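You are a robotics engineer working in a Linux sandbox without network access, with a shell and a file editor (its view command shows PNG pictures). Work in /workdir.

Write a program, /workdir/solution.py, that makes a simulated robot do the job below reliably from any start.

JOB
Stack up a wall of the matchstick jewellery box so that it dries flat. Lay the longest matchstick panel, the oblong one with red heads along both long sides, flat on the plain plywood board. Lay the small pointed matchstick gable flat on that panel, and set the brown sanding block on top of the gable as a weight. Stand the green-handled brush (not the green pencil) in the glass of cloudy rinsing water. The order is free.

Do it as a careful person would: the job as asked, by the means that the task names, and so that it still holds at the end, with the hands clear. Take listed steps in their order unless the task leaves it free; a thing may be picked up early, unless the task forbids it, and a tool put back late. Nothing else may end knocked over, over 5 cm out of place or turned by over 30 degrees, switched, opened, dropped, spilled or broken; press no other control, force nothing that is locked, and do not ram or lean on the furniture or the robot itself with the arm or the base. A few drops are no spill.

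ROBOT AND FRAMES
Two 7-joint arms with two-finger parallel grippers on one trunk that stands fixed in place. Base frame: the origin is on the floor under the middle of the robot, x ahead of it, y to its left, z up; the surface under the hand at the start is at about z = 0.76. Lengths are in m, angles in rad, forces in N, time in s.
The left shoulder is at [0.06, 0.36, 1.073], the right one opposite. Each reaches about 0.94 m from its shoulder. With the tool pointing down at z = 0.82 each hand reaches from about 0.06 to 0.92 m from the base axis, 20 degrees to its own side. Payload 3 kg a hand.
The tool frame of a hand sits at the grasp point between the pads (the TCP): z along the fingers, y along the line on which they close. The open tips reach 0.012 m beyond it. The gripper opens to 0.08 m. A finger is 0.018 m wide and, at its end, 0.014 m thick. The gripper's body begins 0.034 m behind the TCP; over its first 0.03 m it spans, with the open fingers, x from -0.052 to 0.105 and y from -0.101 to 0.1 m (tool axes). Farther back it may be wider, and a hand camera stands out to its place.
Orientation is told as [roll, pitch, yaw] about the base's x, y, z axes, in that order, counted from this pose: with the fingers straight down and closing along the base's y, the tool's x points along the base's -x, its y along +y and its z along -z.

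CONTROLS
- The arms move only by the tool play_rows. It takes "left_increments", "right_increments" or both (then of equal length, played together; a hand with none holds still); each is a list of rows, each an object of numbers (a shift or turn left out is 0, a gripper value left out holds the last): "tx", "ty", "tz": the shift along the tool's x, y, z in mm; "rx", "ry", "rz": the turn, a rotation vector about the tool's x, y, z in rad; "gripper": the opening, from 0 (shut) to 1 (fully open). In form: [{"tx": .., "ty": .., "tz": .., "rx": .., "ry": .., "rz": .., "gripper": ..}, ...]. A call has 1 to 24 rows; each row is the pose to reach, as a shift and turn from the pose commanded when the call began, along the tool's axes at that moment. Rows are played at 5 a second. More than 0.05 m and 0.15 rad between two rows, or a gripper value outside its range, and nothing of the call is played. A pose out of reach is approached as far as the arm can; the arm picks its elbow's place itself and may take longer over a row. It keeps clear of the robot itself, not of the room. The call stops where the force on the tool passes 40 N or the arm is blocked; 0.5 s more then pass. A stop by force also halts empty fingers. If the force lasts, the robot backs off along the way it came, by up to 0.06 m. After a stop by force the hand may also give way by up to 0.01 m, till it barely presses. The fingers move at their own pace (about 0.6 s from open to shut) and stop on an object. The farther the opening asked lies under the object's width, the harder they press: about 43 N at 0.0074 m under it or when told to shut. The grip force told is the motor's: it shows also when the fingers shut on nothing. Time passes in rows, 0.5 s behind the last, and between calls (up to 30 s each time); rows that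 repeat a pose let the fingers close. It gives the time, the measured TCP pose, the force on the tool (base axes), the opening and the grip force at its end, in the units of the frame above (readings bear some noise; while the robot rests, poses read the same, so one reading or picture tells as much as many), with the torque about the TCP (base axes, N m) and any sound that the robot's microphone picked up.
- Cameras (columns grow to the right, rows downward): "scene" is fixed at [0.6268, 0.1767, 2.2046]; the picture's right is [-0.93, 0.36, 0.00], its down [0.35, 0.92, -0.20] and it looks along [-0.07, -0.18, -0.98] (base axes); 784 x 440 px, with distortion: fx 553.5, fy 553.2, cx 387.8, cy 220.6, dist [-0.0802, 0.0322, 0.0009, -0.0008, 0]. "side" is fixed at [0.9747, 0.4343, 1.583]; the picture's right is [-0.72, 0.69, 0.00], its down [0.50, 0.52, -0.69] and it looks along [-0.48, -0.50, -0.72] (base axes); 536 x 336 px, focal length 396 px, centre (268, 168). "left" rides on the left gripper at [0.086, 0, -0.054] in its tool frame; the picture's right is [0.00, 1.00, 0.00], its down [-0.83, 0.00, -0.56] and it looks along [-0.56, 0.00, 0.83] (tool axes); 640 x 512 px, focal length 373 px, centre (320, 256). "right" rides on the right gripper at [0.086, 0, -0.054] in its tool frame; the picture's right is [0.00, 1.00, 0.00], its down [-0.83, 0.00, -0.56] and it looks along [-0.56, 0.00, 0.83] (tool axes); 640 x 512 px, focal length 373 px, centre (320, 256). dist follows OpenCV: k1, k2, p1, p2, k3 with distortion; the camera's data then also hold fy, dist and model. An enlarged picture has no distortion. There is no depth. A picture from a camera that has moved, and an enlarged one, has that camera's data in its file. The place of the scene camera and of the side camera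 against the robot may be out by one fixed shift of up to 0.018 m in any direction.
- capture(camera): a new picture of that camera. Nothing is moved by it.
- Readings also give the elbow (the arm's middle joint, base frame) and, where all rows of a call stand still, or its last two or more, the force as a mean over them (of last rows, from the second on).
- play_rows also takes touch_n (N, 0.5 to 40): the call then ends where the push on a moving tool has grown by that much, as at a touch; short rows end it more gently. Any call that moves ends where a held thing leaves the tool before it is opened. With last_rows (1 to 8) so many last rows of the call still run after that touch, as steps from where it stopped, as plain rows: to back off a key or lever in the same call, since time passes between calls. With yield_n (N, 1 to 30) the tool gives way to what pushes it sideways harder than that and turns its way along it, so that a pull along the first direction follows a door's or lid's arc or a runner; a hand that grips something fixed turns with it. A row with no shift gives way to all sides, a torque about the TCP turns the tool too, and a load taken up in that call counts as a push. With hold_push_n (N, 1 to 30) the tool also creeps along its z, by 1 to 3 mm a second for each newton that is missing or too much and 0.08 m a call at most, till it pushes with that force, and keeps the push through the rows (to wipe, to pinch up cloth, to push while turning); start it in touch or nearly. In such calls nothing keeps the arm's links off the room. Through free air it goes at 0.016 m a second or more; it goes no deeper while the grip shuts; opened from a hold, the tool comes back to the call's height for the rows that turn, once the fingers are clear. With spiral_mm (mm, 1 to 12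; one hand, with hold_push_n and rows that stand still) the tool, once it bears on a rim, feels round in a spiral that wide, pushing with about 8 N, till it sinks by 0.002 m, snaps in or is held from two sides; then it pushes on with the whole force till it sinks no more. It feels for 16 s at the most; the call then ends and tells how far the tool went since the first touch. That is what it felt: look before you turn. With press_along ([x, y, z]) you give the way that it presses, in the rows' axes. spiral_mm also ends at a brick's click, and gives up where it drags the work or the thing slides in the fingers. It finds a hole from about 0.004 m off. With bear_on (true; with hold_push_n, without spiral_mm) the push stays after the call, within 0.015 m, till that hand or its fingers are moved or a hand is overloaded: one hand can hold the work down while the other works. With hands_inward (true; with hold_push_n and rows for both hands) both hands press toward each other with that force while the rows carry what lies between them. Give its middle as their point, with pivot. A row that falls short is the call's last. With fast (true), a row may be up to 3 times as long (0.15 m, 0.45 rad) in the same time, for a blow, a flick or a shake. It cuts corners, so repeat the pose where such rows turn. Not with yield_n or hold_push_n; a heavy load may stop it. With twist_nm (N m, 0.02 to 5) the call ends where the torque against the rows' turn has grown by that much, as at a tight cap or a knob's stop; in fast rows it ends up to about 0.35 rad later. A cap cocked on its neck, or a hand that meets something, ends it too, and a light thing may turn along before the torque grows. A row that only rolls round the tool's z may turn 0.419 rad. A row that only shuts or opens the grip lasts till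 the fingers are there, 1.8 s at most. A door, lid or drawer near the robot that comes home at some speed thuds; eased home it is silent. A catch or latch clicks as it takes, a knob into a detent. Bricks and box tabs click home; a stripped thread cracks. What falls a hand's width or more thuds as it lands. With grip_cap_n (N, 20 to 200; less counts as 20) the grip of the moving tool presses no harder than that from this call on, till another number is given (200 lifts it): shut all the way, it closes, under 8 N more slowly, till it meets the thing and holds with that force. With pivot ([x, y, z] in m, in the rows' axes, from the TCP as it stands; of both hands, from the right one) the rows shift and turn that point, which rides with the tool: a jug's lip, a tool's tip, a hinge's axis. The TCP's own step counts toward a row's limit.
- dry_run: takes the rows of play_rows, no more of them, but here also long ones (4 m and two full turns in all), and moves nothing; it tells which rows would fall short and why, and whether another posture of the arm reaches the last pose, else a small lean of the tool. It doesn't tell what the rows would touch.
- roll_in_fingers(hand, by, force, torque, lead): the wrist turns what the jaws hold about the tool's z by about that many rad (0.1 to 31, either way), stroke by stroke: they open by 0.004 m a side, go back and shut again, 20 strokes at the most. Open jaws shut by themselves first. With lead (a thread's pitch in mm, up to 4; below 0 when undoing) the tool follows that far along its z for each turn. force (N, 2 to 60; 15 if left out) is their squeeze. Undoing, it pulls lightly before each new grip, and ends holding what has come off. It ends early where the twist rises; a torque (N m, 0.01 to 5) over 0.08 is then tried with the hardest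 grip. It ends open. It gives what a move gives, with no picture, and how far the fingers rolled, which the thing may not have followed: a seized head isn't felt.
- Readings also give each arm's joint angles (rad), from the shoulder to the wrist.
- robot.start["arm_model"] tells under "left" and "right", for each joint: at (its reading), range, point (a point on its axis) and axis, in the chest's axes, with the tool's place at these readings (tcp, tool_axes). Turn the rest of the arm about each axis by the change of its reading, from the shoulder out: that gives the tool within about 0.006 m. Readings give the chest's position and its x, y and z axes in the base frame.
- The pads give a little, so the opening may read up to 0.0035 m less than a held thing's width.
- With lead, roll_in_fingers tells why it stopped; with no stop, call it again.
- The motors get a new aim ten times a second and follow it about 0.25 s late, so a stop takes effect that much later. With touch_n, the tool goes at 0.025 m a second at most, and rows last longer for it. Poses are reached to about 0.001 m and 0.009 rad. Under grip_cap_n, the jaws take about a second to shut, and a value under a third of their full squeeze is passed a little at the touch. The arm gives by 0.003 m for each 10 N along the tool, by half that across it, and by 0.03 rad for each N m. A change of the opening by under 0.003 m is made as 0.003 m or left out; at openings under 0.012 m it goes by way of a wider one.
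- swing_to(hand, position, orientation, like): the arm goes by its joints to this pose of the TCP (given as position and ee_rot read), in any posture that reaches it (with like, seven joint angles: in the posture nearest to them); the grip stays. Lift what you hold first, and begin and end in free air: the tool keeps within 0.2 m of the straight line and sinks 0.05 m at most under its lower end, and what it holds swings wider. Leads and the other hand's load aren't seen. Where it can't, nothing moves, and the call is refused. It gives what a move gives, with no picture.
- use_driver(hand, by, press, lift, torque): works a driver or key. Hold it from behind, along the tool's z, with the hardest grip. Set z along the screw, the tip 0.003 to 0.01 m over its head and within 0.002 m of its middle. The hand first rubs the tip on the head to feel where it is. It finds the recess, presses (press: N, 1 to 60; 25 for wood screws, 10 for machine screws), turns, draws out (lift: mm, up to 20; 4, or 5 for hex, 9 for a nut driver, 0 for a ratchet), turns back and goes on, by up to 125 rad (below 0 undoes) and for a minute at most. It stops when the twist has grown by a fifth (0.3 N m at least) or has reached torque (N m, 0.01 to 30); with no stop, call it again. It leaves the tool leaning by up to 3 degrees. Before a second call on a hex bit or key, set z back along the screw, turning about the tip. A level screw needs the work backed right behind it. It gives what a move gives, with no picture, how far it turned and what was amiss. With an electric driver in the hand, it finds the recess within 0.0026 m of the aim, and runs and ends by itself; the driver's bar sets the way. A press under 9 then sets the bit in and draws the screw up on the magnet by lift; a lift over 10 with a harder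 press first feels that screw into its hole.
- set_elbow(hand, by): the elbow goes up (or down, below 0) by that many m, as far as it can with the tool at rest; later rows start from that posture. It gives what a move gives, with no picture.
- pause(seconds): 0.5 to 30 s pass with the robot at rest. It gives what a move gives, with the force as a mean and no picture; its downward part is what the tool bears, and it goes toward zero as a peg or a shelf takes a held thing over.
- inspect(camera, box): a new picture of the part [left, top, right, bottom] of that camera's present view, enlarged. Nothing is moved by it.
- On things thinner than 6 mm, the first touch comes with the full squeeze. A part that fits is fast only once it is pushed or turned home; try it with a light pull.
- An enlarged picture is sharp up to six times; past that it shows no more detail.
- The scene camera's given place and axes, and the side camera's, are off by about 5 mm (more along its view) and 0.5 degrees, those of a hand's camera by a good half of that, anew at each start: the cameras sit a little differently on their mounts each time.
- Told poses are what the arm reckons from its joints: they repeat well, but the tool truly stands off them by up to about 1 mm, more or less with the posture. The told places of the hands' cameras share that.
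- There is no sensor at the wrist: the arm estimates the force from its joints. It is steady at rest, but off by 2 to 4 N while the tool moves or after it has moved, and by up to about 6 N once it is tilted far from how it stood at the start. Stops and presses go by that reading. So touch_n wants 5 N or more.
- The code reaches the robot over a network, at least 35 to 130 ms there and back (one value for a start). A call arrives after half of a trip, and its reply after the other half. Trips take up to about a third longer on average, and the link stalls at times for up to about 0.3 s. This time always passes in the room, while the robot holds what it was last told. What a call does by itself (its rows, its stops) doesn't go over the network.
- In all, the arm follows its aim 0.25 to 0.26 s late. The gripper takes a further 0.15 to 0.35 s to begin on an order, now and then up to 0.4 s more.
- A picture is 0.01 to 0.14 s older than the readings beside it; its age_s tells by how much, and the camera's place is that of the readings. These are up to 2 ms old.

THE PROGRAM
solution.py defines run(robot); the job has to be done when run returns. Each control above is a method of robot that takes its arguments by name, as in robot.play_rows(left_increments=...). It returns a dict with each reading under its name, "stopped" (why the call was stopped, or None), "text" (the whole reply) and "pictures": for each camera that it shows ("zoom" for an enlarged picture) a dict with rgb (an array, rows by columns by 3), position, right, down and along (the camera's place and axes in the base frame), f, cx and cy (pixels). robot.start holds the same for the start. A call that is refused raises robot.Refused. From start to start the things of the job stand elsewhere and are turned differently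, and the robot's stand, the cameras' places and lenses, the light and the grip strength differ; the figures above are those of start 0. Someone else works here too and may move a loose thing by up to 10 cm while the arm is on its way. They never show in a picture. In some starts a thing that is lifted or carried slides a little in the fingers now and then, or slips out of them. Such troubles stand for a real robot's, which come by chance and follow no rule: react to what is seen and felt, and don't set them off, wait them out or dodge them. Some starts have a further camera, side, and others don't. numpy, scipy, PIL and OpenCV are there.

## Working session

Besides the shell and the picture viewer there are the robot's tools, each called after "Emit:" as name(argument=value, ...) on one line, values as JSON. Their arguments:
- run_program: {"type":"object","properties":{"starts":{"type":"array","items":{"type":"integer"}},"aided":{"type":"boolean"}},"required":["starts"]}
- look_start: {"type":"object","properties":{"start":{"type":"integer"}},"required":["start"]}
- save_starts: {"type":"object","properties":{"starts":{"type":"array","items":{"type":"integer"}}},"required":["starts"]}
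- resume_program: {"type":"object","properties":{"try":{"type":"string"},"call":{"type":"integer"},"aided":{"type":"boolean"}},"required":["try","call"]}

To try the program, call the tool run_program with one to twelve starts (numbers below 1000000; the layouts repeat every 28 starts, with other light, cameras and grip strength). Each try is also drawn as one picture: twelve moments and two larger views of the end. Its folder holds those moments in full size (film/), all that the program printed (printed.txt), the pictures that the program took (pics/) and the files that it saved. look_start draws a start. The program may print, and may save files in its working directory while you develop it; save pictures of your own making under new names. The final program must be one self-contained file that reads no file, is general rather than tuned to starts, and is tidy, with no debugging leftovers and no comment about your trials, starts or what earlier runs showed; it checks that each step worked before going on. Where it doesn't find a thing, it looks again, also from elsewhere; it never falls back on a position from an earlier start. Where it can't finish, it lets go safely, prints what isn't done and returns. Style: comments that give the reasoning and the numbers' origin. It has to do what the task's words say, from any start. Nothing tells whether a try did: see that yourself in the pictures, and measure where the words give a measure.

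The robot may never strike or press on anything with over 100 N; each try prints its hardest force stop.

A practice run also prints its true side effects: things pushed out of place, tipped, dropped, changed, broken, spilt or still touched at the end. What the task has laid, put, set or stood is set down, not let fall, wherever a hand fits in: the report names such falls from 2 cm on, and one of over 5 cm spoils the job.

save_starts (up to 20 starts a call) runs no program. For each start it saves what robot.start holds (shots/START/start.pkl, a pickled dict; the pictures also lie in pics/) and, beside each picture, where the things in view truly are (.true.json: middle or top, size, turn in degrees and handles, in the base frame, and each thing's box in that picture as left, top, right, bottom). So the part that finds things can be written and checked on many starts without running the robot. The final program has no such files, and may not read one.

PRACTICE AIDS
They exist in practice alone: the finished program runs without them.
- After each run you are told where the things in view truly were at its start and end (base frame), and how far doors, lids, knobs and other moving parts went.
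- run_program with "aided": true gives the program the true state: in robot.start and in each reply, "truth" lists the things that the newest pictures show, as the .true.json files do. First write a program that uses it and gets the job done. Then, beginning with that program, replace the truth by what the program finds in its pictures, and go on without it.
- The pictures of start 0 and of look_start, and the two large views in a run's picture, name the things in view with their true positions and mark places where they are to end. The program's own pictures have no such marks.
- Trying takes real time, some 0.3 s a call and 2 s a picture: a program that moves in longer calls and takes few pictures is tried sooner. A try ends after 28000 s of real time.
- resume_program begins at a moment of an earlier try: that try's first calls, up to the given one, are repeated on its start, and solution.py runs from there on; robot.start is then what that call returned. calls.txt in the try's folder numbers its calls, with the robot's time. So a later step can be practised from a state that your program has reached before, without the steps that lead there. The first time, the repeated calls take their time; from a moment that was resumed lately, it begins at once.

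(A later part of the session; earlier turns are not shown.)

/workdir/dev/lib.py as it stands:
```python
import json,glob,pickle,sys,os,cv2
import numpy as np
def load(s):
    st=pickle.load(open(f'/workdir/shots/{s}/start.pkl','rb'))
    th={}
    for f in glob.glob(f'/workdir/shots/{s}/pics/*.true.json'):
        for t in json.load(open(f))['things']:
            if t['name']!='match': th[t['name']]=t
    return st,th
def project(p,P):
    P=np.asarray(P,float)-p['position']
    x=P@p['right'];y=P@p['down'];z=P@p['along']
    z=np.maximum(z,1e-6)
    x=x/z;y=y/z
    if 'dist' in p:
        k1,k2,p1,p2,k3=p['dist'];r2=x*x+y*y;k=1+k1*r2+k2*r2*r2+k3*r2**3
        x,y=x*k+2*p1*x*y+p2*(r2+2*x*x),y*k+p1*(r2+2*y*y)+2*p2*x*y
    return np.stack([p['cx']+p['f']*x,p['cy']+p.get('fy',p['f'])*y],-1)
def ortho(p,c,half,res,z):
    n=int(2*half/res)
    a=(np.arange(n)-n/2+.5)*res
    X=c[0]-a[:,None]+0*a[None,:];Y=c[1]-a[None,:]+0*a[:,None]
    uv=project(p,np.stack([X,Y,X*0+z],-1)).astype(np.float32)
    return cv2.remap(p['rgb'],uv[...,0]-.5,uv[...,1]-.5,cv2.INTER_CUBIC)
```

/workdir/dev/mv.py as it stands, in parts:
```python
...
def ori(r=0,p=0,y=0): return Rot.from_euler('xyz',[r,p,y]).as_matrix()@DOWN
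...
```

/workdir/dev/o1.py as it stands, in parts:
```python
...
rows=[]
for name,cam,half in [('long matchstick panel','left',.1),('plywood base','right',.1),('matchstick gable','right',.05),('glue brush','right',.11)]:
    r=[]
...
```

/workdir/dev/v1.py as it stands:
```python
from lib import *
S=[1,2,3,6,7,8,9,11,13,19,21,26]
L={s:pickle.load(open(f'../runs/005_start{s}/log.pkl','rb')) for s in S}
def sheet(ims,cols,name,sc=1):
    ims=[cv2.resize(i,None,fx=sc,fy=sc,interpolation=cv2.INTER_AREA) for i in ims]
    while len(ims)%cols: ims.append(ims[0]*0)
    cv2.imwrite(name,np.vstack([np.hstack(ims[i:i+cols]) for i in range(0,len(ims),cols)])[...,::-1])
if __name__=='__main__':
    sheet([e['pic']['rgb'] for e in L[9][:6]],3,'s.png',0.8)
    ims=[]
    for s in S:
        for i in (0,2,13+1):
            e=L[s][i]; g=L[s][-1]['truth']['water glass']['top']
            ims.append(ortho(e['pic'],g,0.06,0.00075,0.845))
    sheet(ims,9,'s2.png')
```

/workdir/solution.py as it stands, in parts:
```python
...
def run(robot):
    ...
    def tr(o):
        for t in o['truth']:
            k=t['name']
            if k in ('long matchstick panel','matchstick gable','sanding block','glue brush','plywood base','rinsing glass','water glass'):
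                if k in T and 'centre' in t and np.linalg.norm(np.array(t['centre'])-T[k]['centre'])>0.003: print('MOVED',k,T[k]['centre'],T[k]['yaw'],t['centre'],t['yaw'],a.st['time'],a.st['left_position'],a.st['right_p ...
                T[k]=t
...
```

View /workdir/dev/s.png

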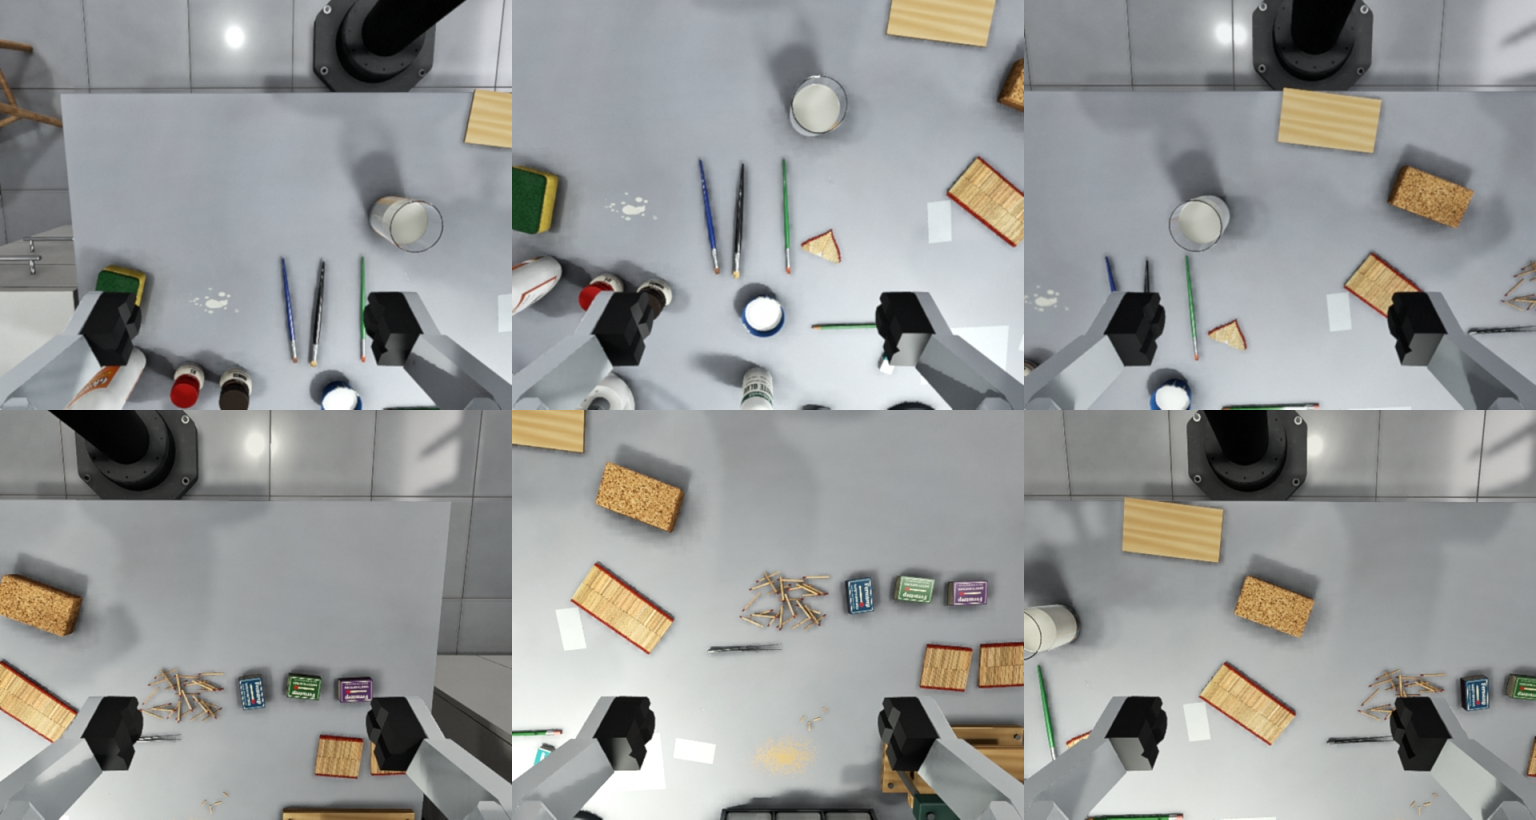

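View /workdir/dev/s2.png

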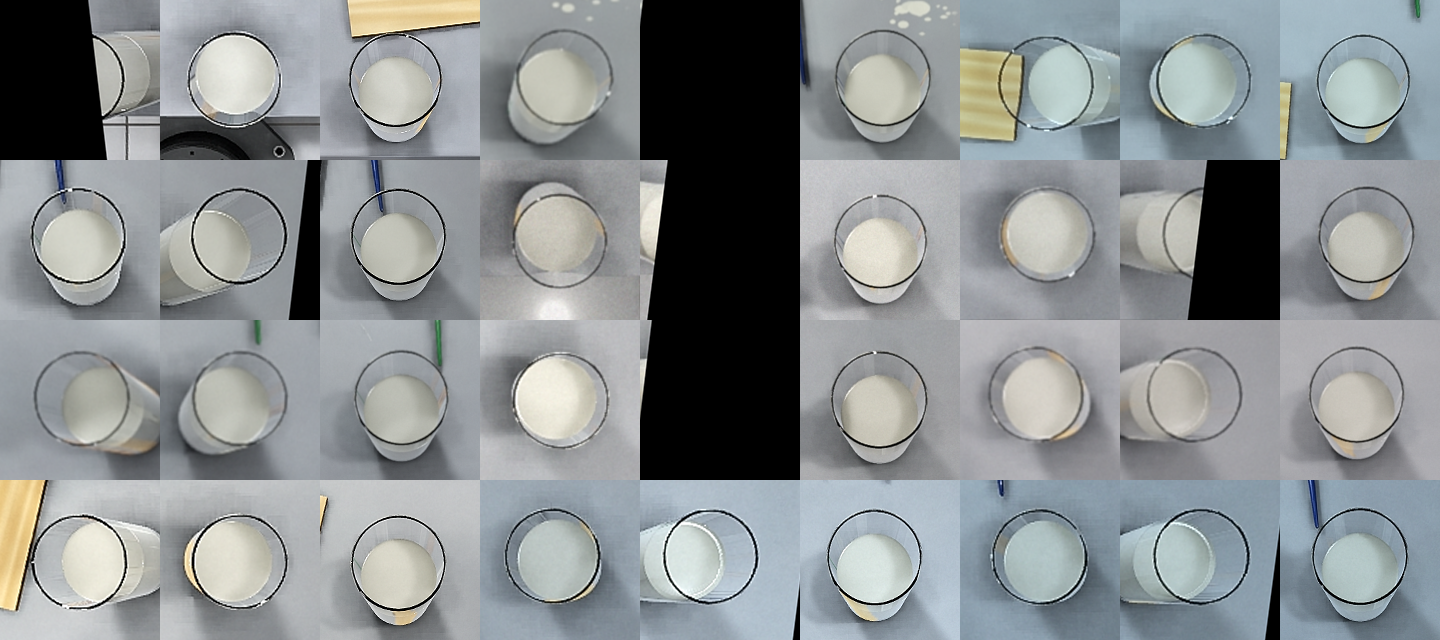

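```bash
cd /workdir/dev; cat > v2.py <<'E'
from v1 import *
def chroma(rgb):
    l=np.log(rgb.astype(np.float32)+8)
    return l[...,0]-l[...,1],l[...,1]-l[...,2]
def wb(rgb):
    a,b=chroma(rgb);g=rgb.mean(2);m=(abs(a)<.25)&(abs(b)<.2)&(g>70)&(g<235)
    return np.median(a[m]),np.median(b[m]),np.median(g[m])
def patch(e,t,off,z,r):
    a=np.radians(t['yaw']);c=np.array(t['centre'][:2])+off*np.array([np.cos(a),np.sin(a)])
    return ortho(e['pic'],c,r,r/8,z)
for s in S:
    print(s,' '.join('%s%.2f,%.2f'%(e['hand'][0],*wb(e['pic']['rgb'])[:2]) for e in [L[s][i] for i in (0,1,10,12,3,4,6,7,9)]))
    out=''
    for i,k,z,r in ((6,'long matchstick panel',.765,.02),(8,'sanding block',.79,.02),(10,'plywood base',.764,.02),(11,'matchstick gable',.763,.005),(13,'glue brush',.766,.003)):
        e=L[s][i];w=wb(e['pic']['rgb']);p=patch(e,e['truth'][k],0,z,r);a,b=chroma(p)
        out+=' %s %.2f %.2f v%.2f sd%.2f|'%(k[:5],np.median(a)-w[0],np.median(b)-w[1],np.median(p.mean(2))/w[2],p.mean(2).std()/p.mean())
    print('   ',out)
def aligned(e,c,yaw,hx,hy,res,z):
    u=np.arange(-hx,hx,res)+res/2;v=np.arange(-hy,hy,res)+res/2
    U,V=np.meshgrid(u,-v);X=c[0]+U*np.cos(yaw)-V*np.sin(yaw);Y=c[1]+U*np.sin(yaw)+V*np.cos(yaw)
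    uv=project(e['pic'],np.stack([X,Y,X*0+z],-1)).astype(np.float32)
    return cv2.remap(e['pic']['rgb'],uv[...,0]-.5,uv[...,1]-.5,cv2.INTER_CUBIC)
ims=[]
for s in (1,2,7,9,21):
    e=L[s][13];t=e['truth']['glue brush'];ims.append(aligned(e,t['centre'],np.radians(t['yaw']),.11,.015,.00025,.764))
    e=L[s][1];t=e['truth']['glue brush'];ims.append(aligned(e,t['centre'],np.radians(t['yaw']),.11,.015,.00025,.764))
for s,c in ((1,(0.885,-0.15)),(3,(0.885,-0.10))):
    e=L[s][1];ims.append(aligned(e,c,np.pi/2,.11,.015,.00025,.764))
sheet(ims,2,'s.png')
E
python3 v2.py
```

```text
1 r-0.02,-0.03 r-0.02,-0.04 r-0.02,-0.04 r-0.02,-0.04 l0.06,0.01 l0.06,0.01 l0.06,0.01 l0.06,0.01 l0.06,0.01
     long  0.14 0.32 v0.95 sd0.16| sandi 0.28 0.51 v0.84 sd0.23| plywo 0.13 0.32 v1.06 sd0.04| match 0.09 0.26 v1.03 sd0.25| glue  -0.81 0.55 v0.35 sd0.30|
2 r-0.03,-0.01 r-0.03,-0.01 r-0.03,-0.01 r-0.03,-0.01 l-0.06,-0.04 l-0.06,-0.04 l-0.06,-0.03 l-0.07,-0.04 l-0.06,-0.03
     long  0.16 0.32 v0.92 sd0.16| sandi 0.28 0.48 v0.85 sd0.21| plywo 0.16 0.38 v0.99 sd0.05| match 0.11 0.25 v1.02 sd0.09| glue  -0.77 0.55 v0.52 sd0.16|
3 r-0.12,-0.06 r-0.12,-0.06 r-0.12,-0.06 r-0.12,-0.06 l0.02,0.00 l0.01,0.00 l0.01,0.00 l0.01,0.00 l0.01,-0.00
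     long  0.18 0.36 v0.98 sd0.14| sandi 0.27 0.50 v0.85 sd0.21| plywo 0.15 0.38 v1.01 sd0.05| match 0.11 0.29 v1.11 sd0.19| glue  -0.63 0.49 v0.59 sd0.16|
6 r-0.02,-0.02 r-0.03,-0.02 r-0.02,-0.02 r-0.03,-0.02 l-0.03,-0.02 l-0.04,-0.03 l-0.04,-0.02 l-0.04,-0.02 l-0.04,-0.03
     long  0.15 0.31 v0.94 sd0.18| sandi 0.27 0.50 v0.85 sd0.22| plywo 0.16 0.38 v0.99 sd0.05| match 0.11 0.24 v1.09 sd0.37| glue  -0.79 0.56 v0.40 sd0.36|
7 r0.00,-0.01 r-0.01,-0.01 r-0.01,-0.01 r-0.00,-0.01 l-0.02,-0.03 l-0.03,-0.03 l-0.03,-0.02 l-0.03,-0.03 l-0.03,-0.03
     long  0.17 0.36 v0.99 sd0.11| sandi 0.22 0.46 v0.91 sd0.17| plywo 0.15 0.36 v1.00 sd0.05| match 0.10 0.28 v1.06 sd0.08| glue  -0.66 0.51 v0.54 sd0.49|
8 r-0.02,-0.03 r-0.02,-0.03 r-0.02,-0.03 r-0.02,-0.03 l0.02,-0.01 l0.02,-0.01 l0.02,-0.01 l0.02,-0.01 l0.02,-0.02
     long  0.18 0.35 v0.93 sd0.12| sandi 0.32 0.52 v0.70 sd0.24| plywo 0.15 0.38 v0.98 sd0.05| match 0.09 0.24 v1.02 sd0.09| glue  -0.03 0.01 v0.67 sd0.16|
9 r-0.03,-0.03 r-0.03,-0.03 r-0.03,-0.03 r-0.03,-0.03 l-0.02,0.00 l-0.02,0.00 l-0.02,0.01 l-0.02,0.01 l-0.02,0.00
     long  0.16 0.33 v0.97 sd0.11| sandi 0.26 0.49 v0.87 sd0.18| plywo 0.17 0.40 v0.99 sd0.05| match 0.11 0.27 v1.04 sd0.08| glue  -0.82 0.58 v0.50 sd0.24|
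11 r-0.01,-0.01 r-0.01,-0.01 r-0.01,-0.01 r-0.01,-0.01 l0.01,0.01 l0.00,0.00 l0.00,0.01 l0.00,0.01 l0.00,0.00
     long  0.18 0.35 v0.96 sd0.17| sandi 0.28 0.50 v0.84 sd0.22| plywo 0.13 0.33 v1.06 sd0.04| match 0.06 0.23 v1.06 sd0.14| glue  -0.88 0.62 v0.48 sd0.31|
13 r0.00,-0.02 r0.00,-0.02 r0.00,-0.02 r0.00,-0.02 l-0.01,-0.03 l-0.01,-0.03 l-0.01,-0.02 l-0.02,-0.03 l-0.01,-0.03
     long  0.14 0.29 v0.97 sd0.16| sandi 0.25 0.48 v0.89 sd0.22| plywo 0.12 0.32 v1.02 sd0.04| match 0.09 0.23 v1.01 sd0.09| glue  -0.55 0.41 v0.62 sd0.23|
19 r-0.01,-0.00 r-0.01,-0.01 r-0.01,-0.00 r-0.02,-0.01 l0.01,-0.01 l0.01,-0.01 l0.00,-0.01 l0.00,-0.01 l0.01,-0.01
     long  0.15 0.31 v0.91 sd0.09| sandi 0.25 0.48 v0.84 sd0.15| plywo 0.13 0.32 v1.03 sd0.05| match 0.02 0.13 v1.12 sd0.34| glue  -0.85 0.58 v0.45 sd0.37|
21 r-0.07,-0.05 r-0.07,-0.05 r-0.07,-0.05 r-0.07,-0.05 l0.04,0.01 l0.04,0.01 l0.04,0.01 l0.03,0.01 l0.04,0.01
     long  0.14 0.28 v0.98 sd0.15| sandi 0.25 0.48 v0.85 sd0.19| plywo 0.13 0.32 v1.04 sd0.05| match 0.08 0.18 v1.04 sd0.25| glue  -0.07 0.01 v0.37 sd0.49|
26 r-0.11,-0.07 r-0.12,-0.07 r-0.12,-0.08 r-0.12,-0.07 l0.00,-0.02 l-0.00,-0.02 l-0.00,-0.01 l-0.01,-0.02 l0.00,-0.02
     long  0.16 0.32 v0.96 sd0.09| sandi 0.28 0.51 v0.83 sd0.17| plywo 0.16 0.40 v0.95 sd0.05| match 0.07 0.20 v1.10 sd0.27| glue  -1.01 0.66 v0.46 sd0.30|
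```

View /workdir/dev/s.png

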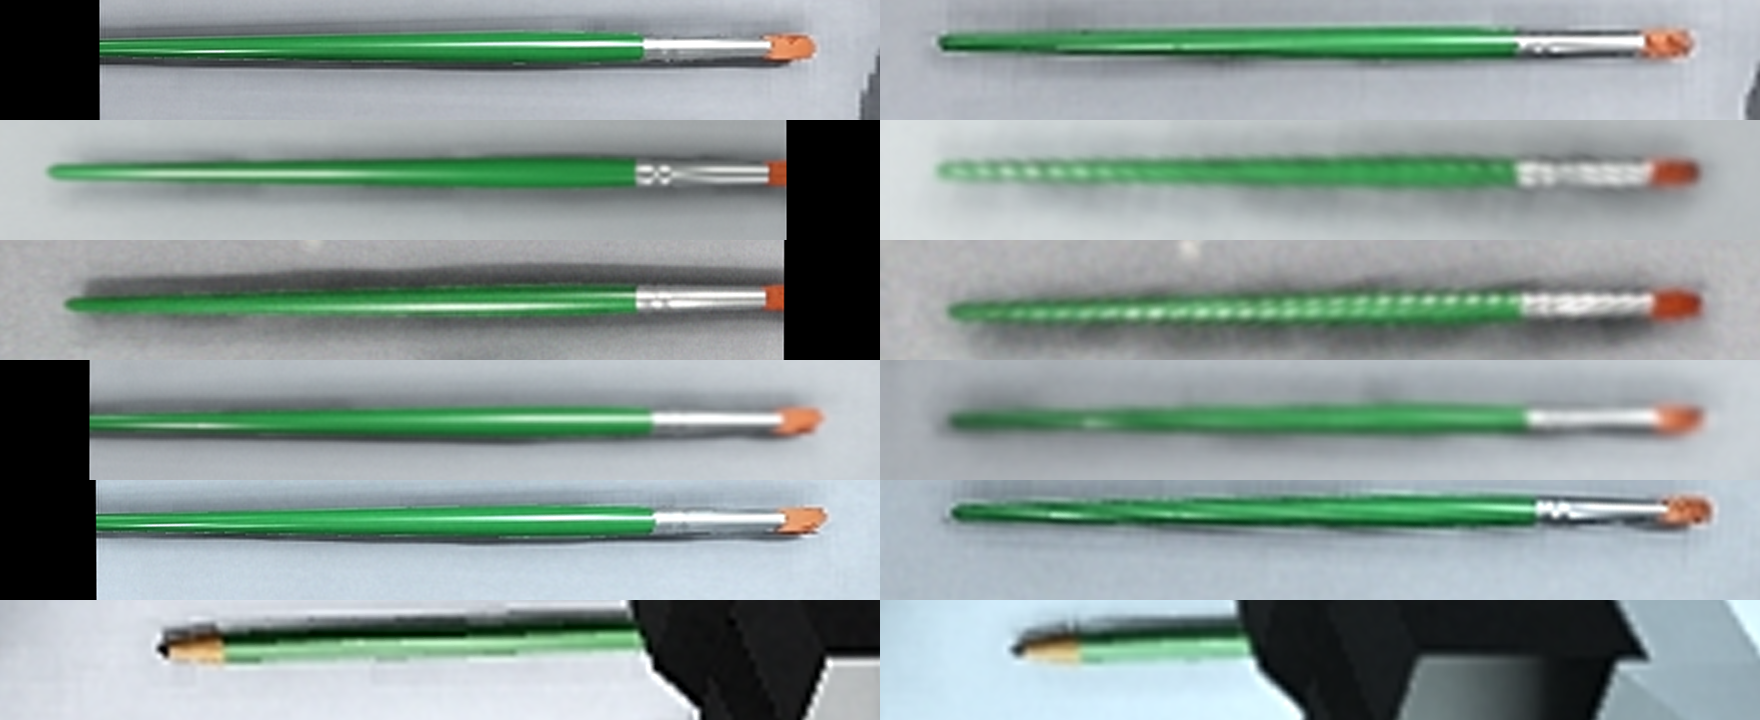

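```bash
cd /workdir/dev; cat > cal.py <<'E'
from v1 import *
from mv import ori,Rot
from scipy.optimize import least_squares
def mount(e):
    p=e['pic'];R=ori(*e['rot']);t=np.array(e['pos'])
    return R.T@(p['position']-t), R.T@np.stack([p['right'],p['down'],p['along']],1)
for h in ('left','right'):
    for e in L[3]:
        if e['hand']==h: print(h,e['tag'][:6],np.round(e['rot'],2),np.round(mount(e)[0]*1000,1),np.round(mount(e)[1][:,2],4),np.round(mount(e)[1][:,0],4))
ims=[]
for s in S[:6]:
    for h in ('left','right'):
        st=np.stack([e['pic']['rgb'].max(2) for e in L[s] if e['hand']==h and e['tag']=='survey'])
        m=st.max(0)
        ims.append(np.dstack([np.hstack([m[335:475,80:200],m[335:475,435:555]])]*3))
sheet(ims,4,'s.png',1.6)
E
python3 cal.py
```

```text
left survey [0.   0.45 0.01] [ 86.1   1.2 -54.2] [-5.629e-01  3.000e-04  8.265e-01] [0.002  1.     0.0011]
left survey [-0.    0.45 -0.  ] [ 86.    1.3 -54.3] [-0.5635  0.0017  0.8261] [0.0032 1.     0.    ]
left survey [ 0.    0.45 -0.  ] [ 86.2   0.9 -54.3] [-0.5641  0.0017  0.8257] [3.6e-03 1.0e+00 4.0e-04]
left long m [ 0.   -0.    0.82] [ 86.    1.2 -54.5] [-0.5637  0.001   0.826 ] [2.400e-03 9.999e-01 5.000e-04]
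left long m [-0.    0.    0.82] [ 86.    1.1 -54.7] [-5.637e-01  2.000e-04  8.260e-01] [0.0033 1.     0.0019]
left sandin [-0.   -0.   -0.56] [ 86.1   1.1 -54.3] [-0.5626  0.003   0.8267] [ 0.0031  1.     -0.0015]
left sandin [ 0.    0.   -0.56] [ 85.9   1.1 -54.4] [-0.5626  0.0036  0.8267] [ 0.0037  0.9999 -0.0018]
right survey [-0.    0.45  0.  ] [ 85.6  -0.3 -54.3] [-0.5638  0.0012  0.8259] [2.4e-03 1.0e+00 3.0e-04]
right survey [-0.    0.45 -0.  ] [ 85.4   0.  -55. ] [-5.635e-01  7.000e-04  8.262e-01] [0.0028 1.     0.001 ]
right survey [0.   0.45 0.  ] [ 85.2  -0.2 -54.4] [-0.5635  0.001   0.8262] [0.0031 1.     0.0011]
right plywoo [ 0.   -0.    1.48] [ 85.3   0.1 -54.7] [-5.624e-01  4.000e-04  8.269e-01] [0.003  1.0001 0.0015]
right matchs [-0.   -0.    1.44] [ 85.4  -0.  -54.7] [-0.5632  0.0013  0.8263] [ 2.e-03  1.e+00 -2.e-04]
right matchs [0.   0.   1.43] [ 85.4  -0.1 -54.6] [-5.629e-01  5.000e-04  8.265e-01] [0.0033 1.     0.0017]
right glue b [ 0.   -0.    0.07] [ 85.   -0.1 -54.7] [-0.5634  0.002   0.8261] [ 3.5e-03  1.0e+00 -1.0e-04]
right rinsin [-0.01  0.   -0.  ] [ 85.2   0.1 -54.6] [-0.562   0.0026  0.8271] [ 0.0027  1.     -0.0014]
```

View /workdir/dev/s.png

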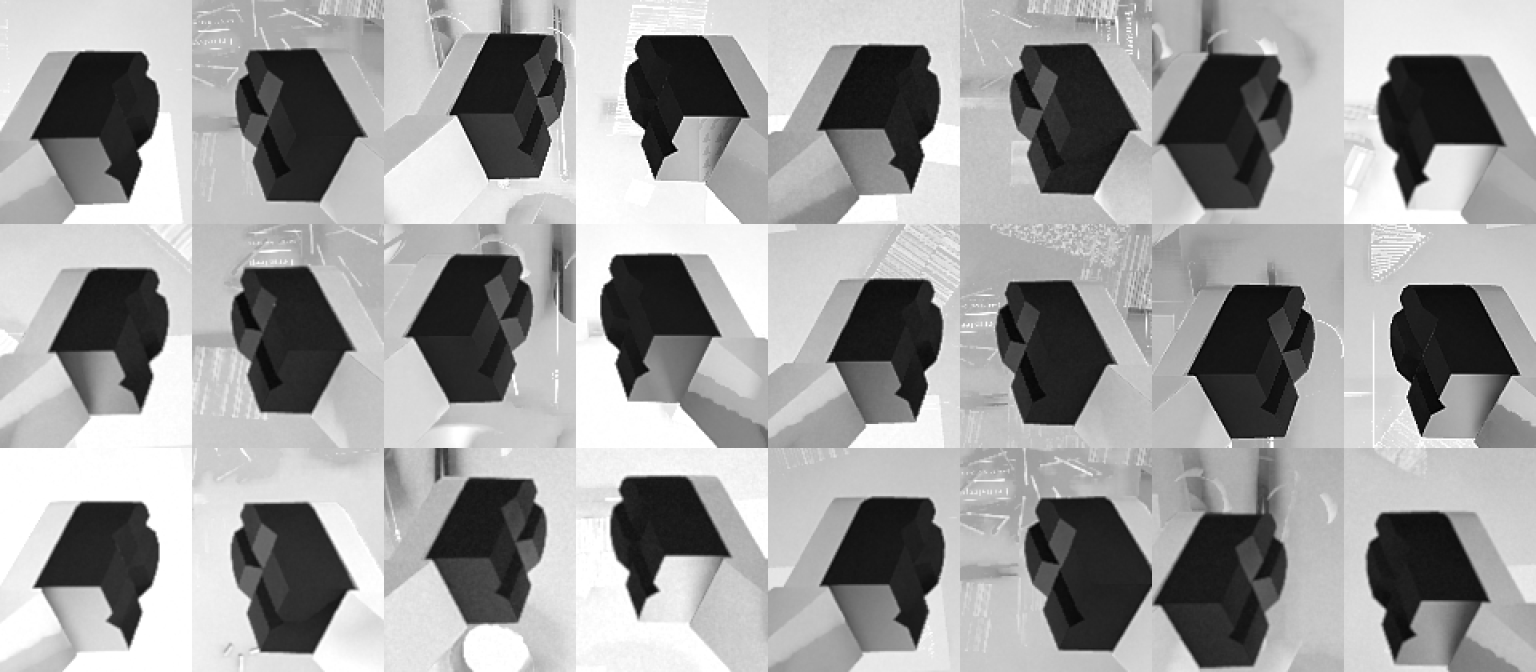

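```bash
cd /workdir/dev; cat > cal2.py <<'E'
from v1 import *
from mv import ori,Rot
def pads(pics):
    img=np.max([p['rgb'].max(2) for p in pics],0)
    out=[]
    for u0,side in ((70,1),(410,-1)):
        c=cv2.resize(img[320:440,u0:u0+160],None,fx=4,fy=4,interpolation=cv2.INTER_LINEAR)
        dark=(c<0.55*np.median(c[:60])).astype(np.uint8)
        dark=cv2.morphologyEx(dark,cv2.MORPH_OPEN,np.ones((9,9),np.uint8))
        n,lab,st,_=cv2.connectedComponentsWithStats(dark)
        m=lab==1+np.argmax(st[1:,4])
        tops=m.argmax(0)[m.any(0)]
        top=np.median(np.sort(tops)[:120])
        rows=m[int(top)+90:int(top)+190]
        inner=(rows.shape[1]-rows[:,::-1].argmax(1)) if side>0 else rows.argmax(1)
        inner=np.median(np.sort(inner*side)[-40:])*side
        out.append((u0+inner/4,320+top/4))
    return np.array(out)
if __name__=='__main__':
  M={'left':[],'right':[]}
  for s in S:
    for h in ('left','right'):
        f=pads([e['pic'] for e in L[s] if e['hand']==h and e['tag']=='survey'])
        M[h].append([f[:,0].mean(),f[1,0]-f[0,0],f[:,1].mean(),f[1,1]-f[0,1]])
  for h in M: print(h,np.round(M[h],1).T,np.mean(M[h],0),np.std(M[h],0),sep='\n')
  # rough spread over the saved starts
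  for h in M:
    r=[]
    for s in range(40):
        try:
            f=pads([load(s)[0]['pictures'][h]]); v=[f[:,0].mean(),f[1,0]-f[0,0],f[:,1].mean(),f[1,1]-f[0,1]]
            if abs(v[3])<4 and 270<v[1]<315: r.append(v)
        except Exception as ex: pass
    print(h,len(r),np.mean(r,0),np.std(r,0),np.min(r,0),np.max(r,0))
E
python3 cal2.py; python3 -c "
from v1 import *
for i in (6,7): print(L[6][i]['pos'],L[6][i]['rot'])"
```

```text
left
[[ 3.210e+02  3.269e+02  3.226e+02  3.235e+02  3.196e+02  3.329e+02
   3.181e+02  3.210e+02  3.168e+02  3.252e+02  3.277e+02  3.140e+02]
 [ 2.830e+02  2.792e+02  2.748e+02  2.690e+02  2.808e+02  2.858e+02
   2.788e+02  2.810e+02  2.830e+02  2.930e+02  2.736e+02  2.790e+02]
 [ 3.666e+02  3.630e+02  3.626e+02  3.700e+02  3.691e+02  3.661e+02
   3.585e+02  3.538e+02  3.692e+02  3.739e+02  3.619e+02  3.665e+02]
 [-1.200e+00 -5.000e-01 -2.000e-01  1.500e+00  8.000e-01  2.000e-01
   5.000e-01  5.000e-01 -2.000e+00 -2.000e-01  2.200e+00  1.000e+00]]
[3.22442708e+02 2.80072917e+02 3.65104167e+02 2.08333333e-01]
[4.99540533 5.87288489 5.26852716 1.11258583]
right
[[ 3.296e+02  3.115e+02  3.115e+02  3.226e+02  3.190e+02  3.068e+02
   3.154e+02  3.231e+02  3.262e+02  3.254e+02  3.279e+02  3.201e+02]
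 [ 2.728e+02  2.890e+02  2.775e+02  2.829e+02  2.755e+02  2.855e+02
   2.782e+02  2.928e+02  2.805e+02  2.872e+02  2.822e+02  2.858e+02]
 [ 3.565e+02  3.691e+02  3.541e+02  3.730e+02  3.532e+02  3.754e+02
   3.651e+02  3.719e+02  3.726e+02  3.552e+02  3.690e+02  3.761e+02]
 [ 1.000e+00  1.200e+00 -2.000e-01  0.000e+00 -1.000e+00 -8.000e-01
  -2.000e-01 -8.000e-01  2.000e-01 -2.000e+00  5.000e-01 -2.000e-01]]
[ 3.19921875e+02  2.82489583e+02  3.65947917e+02 -1.87500000e-01]
[6.96022577 5.63297082 8.39990984 0.85467465]
left 21 [3.20854167e+02 2.85232143e+02 3.67901786e+02 2.08333333e-01] [4.52811708 8.59499489 9.06824677 1.12555101] [312.875 273.5   353.     -2.25 ] [329.75 300.25 387.25   2.75]
right 21 [3.19107143e+02 2.81488095e+02 3.64815476e+02 2.26190476e-01] [5.414313   6.26793911 8.0440444  1.498322  ] [304.875 272.5   351.75   -2.125] [326.375 295.5   379.125   3.75 ]
[0.8223, 0.101, 0.9198] [0.0, 0.002, -0.588]
[0.8246, 0.1018, 0.8408] [0.0, 0.0, -0.595]
```

```bash
cd /workdir/dev; cat > see.py <<'E'
import itertools

import cv2
import numpy as np
from scipy.spatial.transform import Rotation

# ----------------------------------------------------------------------------------------------
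# Geometry. A pose is (x, y, z, roll, pitch, yaw). For a thing it is the middle of its underside,
# with its own x along its length; for a hand it is the TCP as the robot tells it.
# ----------------------------------------------------------------------------------------------
TABLE = 0.76                        # given; each pick feels for the surface all the same
DOWN = np.diag([-1.0, 1.0, -1.0])   # the tool's axes at roll = pitch = yaw = 0
TIPS = 0.0125                       # fingertips beyond the TCP (given 0.012; felt by touch)
OPEN = 0.08                         # full opening (given)


def frame(pose):
    """4 x 4 matrix (or a stack of them) of a pose."""
    pose = np.asarray(pose, float)
    m = np.zeros(pose.shape[:-1] + (4, 4))
    m[..., :3, :3] = Rotation.from_euler("xyz", pose[..., 3:]).as_matrix()
    m[..., :3, 3] = pose[..., :3]
    m[..., 3, 3] = 1
    return m


def pose_of(m):
    return np.r_[m[:3, 3], Rotation.from_matrix(m[:3, :3]).as_euler("xyz")]


def apply(m, points):
    return np.asarray(points, float) @ np.swapaxes(m[..., :3, :3], -1, -2) + (
        m[:3, 3] if m.ndim == 2 else m[:, None, :3, 3])


def wrap(angle, period=2 * np.pi):
    return (angle + period / 2) % period - period / 2


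def ramp(x, zero, one):
    return np.clip((x - zero) / (one - zero), 0, 1)


def corners(box):
    """The eight corners of ((x0, x1), (y0, y1), (z0, z1))."""
    return np.array(list(itertools.product(*box)), float)


def grid(xs, ys, zs):
    return np.array(list(itertools.product(*map(np.atleast_1d, (xs, ys, zs)))), float)


def ring(radius, z, n):
    a = np.arange(n) * 2 * np.pi / n
    return np.c_[radius * np.cos(a), radius * np.sin(a), np.full(n, z)]


# ----------------------------------------------------------------------------------------------
# Pictures
# ----------------------------------------------------------------------------------------------
def chroma(rgb):
    """log(R/G) and log(G/B): both hardly change with brightness or shadow."""
    log = np.log(rgb.astype(np.float32) + 8)
    return log[..., 0] - log[..., 1], log[..., 1] - log[..., 2]


class Lens:
    """What is peculiar to one hand camera: its colour cast and how it really sits on its mount.

    The jaws clear the panel by under 3 mm a side, and the told mount is off by as much. The black
    pads of the open fingers are in every picture, so their place in it gives the true mount.
    """
    # With the camera exactly on its told mount (mean over many mountings), in the camera's axes:
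    BULGE_DEPTH = 0.1058            # depth of the pads' innermost bulge, which is OPEN apart
    EDGE = (0.0286, 0.097)          # the pads' front edge: down, depth
    EDGE_SPAN = 345                 # pixels between the middles of the two front edges

    def __init__(self, pictures):
        self.shift, self.roll = np.zeros(3), 0.0
        stack = np.concatenate([p["rgb"][:340] for p in pictures])
        a, b = chroma(stack)
        light = stack.mean(2)
        grey = (abs(a) < 0.25) & (abs(b) < 0.2) & (light > 70) & (light < 235)  # the grey bench
        self.cast = (np.median(a[grey]), np.median(b[grey])) if grey.any() else (0.0, 0.0)

        # Only the pads stay dark when each pixel takes its brightest value of all pictures.
        brightest = np.max([p["rgb"].max(2) for p in pictures], 0)
        pads = [self.pad(brightest, left, side) for left, side in ((70, 1), (410, -1))]
        if None in pads:
            return
        (u0, v0), (u1, v1) = pads
        f, cx, cy = (pictures[0][k] for k in ("f", "cx", "cy"))
        roll = (v1 - v0) / self.EDGE_SPAN
        middle = (u0 + u1) / 2 - cx + roll * ((v0 + v1) / 2 + 35 - cy)  # bulge: 35 px lower
        depth = OPEN * f / (u1 - u0)
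        along = self.BULGE_DEPTH - depth
        down = self.EDGE[0] - ((v0 + v1) / 2 - cy) / f * (self.EDGE[1] - along)
        shift = np.array([-middle / f * depth, down, along])
        if np.linalg.norm(shift) < 0.012 and abs(roll) < 0.02:  # four times the given error
            self.shift, self.roll = shift, roll

    @staticmethod
    def pad(image, left, side):
        """Column of a pad's inner bulge and row of its front edge, to a quarter pixel."""
        part = cv2.resize(image[315:445, left:left + 160], None, fx=4, fy=4)
        dark = (part < 0.55 * np.median(part[:60])).astype(np.uint8)
        dark = cv2.morphologyEx(dark, cv2.MORPH_OPEN, np.ones((9, 9), np.uint8))
        count, labels, stats, _ = cv2.connectedComponentsWithStats(dark)
        if count < 2:
            return None
        blob = labels == 1 + np.argmax(stats[1:, cv2.CC_STAT_AREA])
        top = np.median(np.sort(blob.argmax(0)[blob.any(0)])[:120])
        rows = blob[int(top) + 90:int(top) + 190]
        rows = rows[rows.any(1)]
        if len(rows) < 40:
            return None
        inner = rows.shape[1] - rows[:, ::-1].argmax(1) if side > 0 else rows.argmax(1)
        return left + side * np.median(np.sort(side * inner)[-40:]) / 4, 315 + top / 4


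class View:
    """One picture of a hand camera, with maps (0..1) of the colours that the job's things have."""

    def __init__(self, picture, lens, tool, opening):
        axes = np.stack([picture[k] for k in ("right", "down", "along")], 1)
        self.eye = picture["position"] + axes @ lens.shift
        self.axes = axes @ Rotation.from_euler("z", -lens.roll).as_matrix()
        self.f, self.centre = picture["f"], np.array([picture["cx"], picture["cy"]]) - 0.5
        self.tool = tool

        rgb = cv2.GaussianBlur(picture["rgb"].astype(np.float32), (0, 0), 0.7)
        a, b = chroma(rgb)
        a, b = a - lens.cast[0], b - lens.cast[1]
        self.grey = rgb.mean(2)
        # (a, b) against the bench, as measured: wood (0.15, 0.33), cork (0.27, 0.50), match heads
        # (1.2, 0.2), bristles (0.8, 0.6), green paint (-0.8, 0.55), cloudy water (0.04, 0.09).
        closed = cv2.morphologyEx(self.grey, cv2.MORPH_CLOSE, np.ones((9, 9), np.uint8))
        wide_a, wide_b = cv2.blur(a, (5, 5)), cv2.blur(b, (5, 5))
        self.maps = {
            "warm": ramp(a + b, 0.1, 0.32) * ramp(a, -0.12, -0.02),
            "red": ramp(a - b, 0.1, 0.5) * ramp(a, 0.2, 0.4),
            "orange": ramp(a, 0.2, 0.45),
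            "green": ramp(-a, 0.1, 0.4) * ramp(b, 0.03, 0.15),
            "cream": ramp(wide_a + wide_b, 0.03, 0.08) * ramp(wide_a + wide_b, 0.3, 0.22),
            "line": ramp(1 - self.grey / (closed + 1), 0.04, 0.2),  # thin and dark
        }
        self.clear = np.ones(self.grey.shape, np.float32)
        for side in (-1, 1):  # the fingers: pad, and the link that slants out to the hand
            y = side * (opening / 2 + np.array([0.0, 0.016, 0.012, 0.03]))
            self.hide(apply(tool @ TOOL, np.r_[grid((-0.01, 0.01), y[:2], (TIPS, -0.006)),
                                               grid((-0.012, 0.012), y[2:], -0.034)]))

    def project(self, points):
        p = ((points - self.eye) @ self.axes).astype(np.float32)
        return p[..., :2] / np.maximum(p[..., 2:], 1e-3) * np.float32(self.f) + np.float32(self.centre)

    def hide(self, points):
        """Take the outline of these points out of the picture: nothing counts there."""
        hull = cv2.convexHull(np.clip(self.project(points), -5000, 5000).astype(np.int32))
        cv2.fillConvexPoly(self.clear, hull, 0)
        cv2.polylines(self.clear, [hull], True, 0, 5)

    def without(self, points):
        other = object.__new__(View)
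        other.__dict__.update(self.__dict__, clear=self.clear.copy())
        other.hide(points)
        return other

    @staticmethod
    def read(image, pixels):
        return cv2.remap(image, pixels, None, cv2.INTER_LINEAR)


TOOL = np.eye(4)
TOOL[:3, :3] = DOWN
E
cat > t1.py <<'E'
from v1 import *
import see
from see import *
def views(s):
    lens={h:Lens([e['pic'] for e in L[s] if e['hand']==h and e['tag']=='survey']) for h in ('left','right')}
    return [View(e['pic'],lens[e['hand']],frame([*e['pos'],*e['rot']]),e['opening']) for e in L[s]]
def aligned(v,img,c,yaw,hx,hy,res,z):
    u=np.arange(-hx,hx,res)+res/2;w=np.arange(-hy,hy,res)+res/2
    U,V=np.meshgrid(u,-w);X=c[0]+U*np.cos(yaw)-V*np.sin(yaw);Y=c[1]+U*np.sin(yaw)+V*np.cos(yaw)
    return v.read(img,v.project(np.stack([X,Y,X*0+z],-1)))
if __name__=='__main__':
    ims=[]
    for s in (1,3,11):
        V=views(s);e=L[s][12];t=e['truth']['matchstick gable']
        im=aligned(V[12],e['pic']['rgb'],t['centre'],np.radians(t['yaw']+12),.04,.04,.000125,.7625).copy()
        for k in range(0,641,80): im[:,min(k,639)]//=2; im[min(k,639)]//=2
        ims.append(im)
    sheet(ims,3,'s.png')
    V=views(13);ims=[]
    for i,m in ((7,'red'),(7,'warm'),(12,'red'),(1,'red'),(1,'warm'),(1,'green'),(1,'cream'),(1,'line'),(9,'warm')):
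        v=V[i];im=np.dstack([v.maps[m]*255]*3);im[...,2]=np.maximum(im[...,2],(1-v.clear)*120);ims.append(im.astype(np.uint8))
    sheet(ims,3,'s2.png',0.7)
E
python3 t1.py
```

```text
(no output)
```

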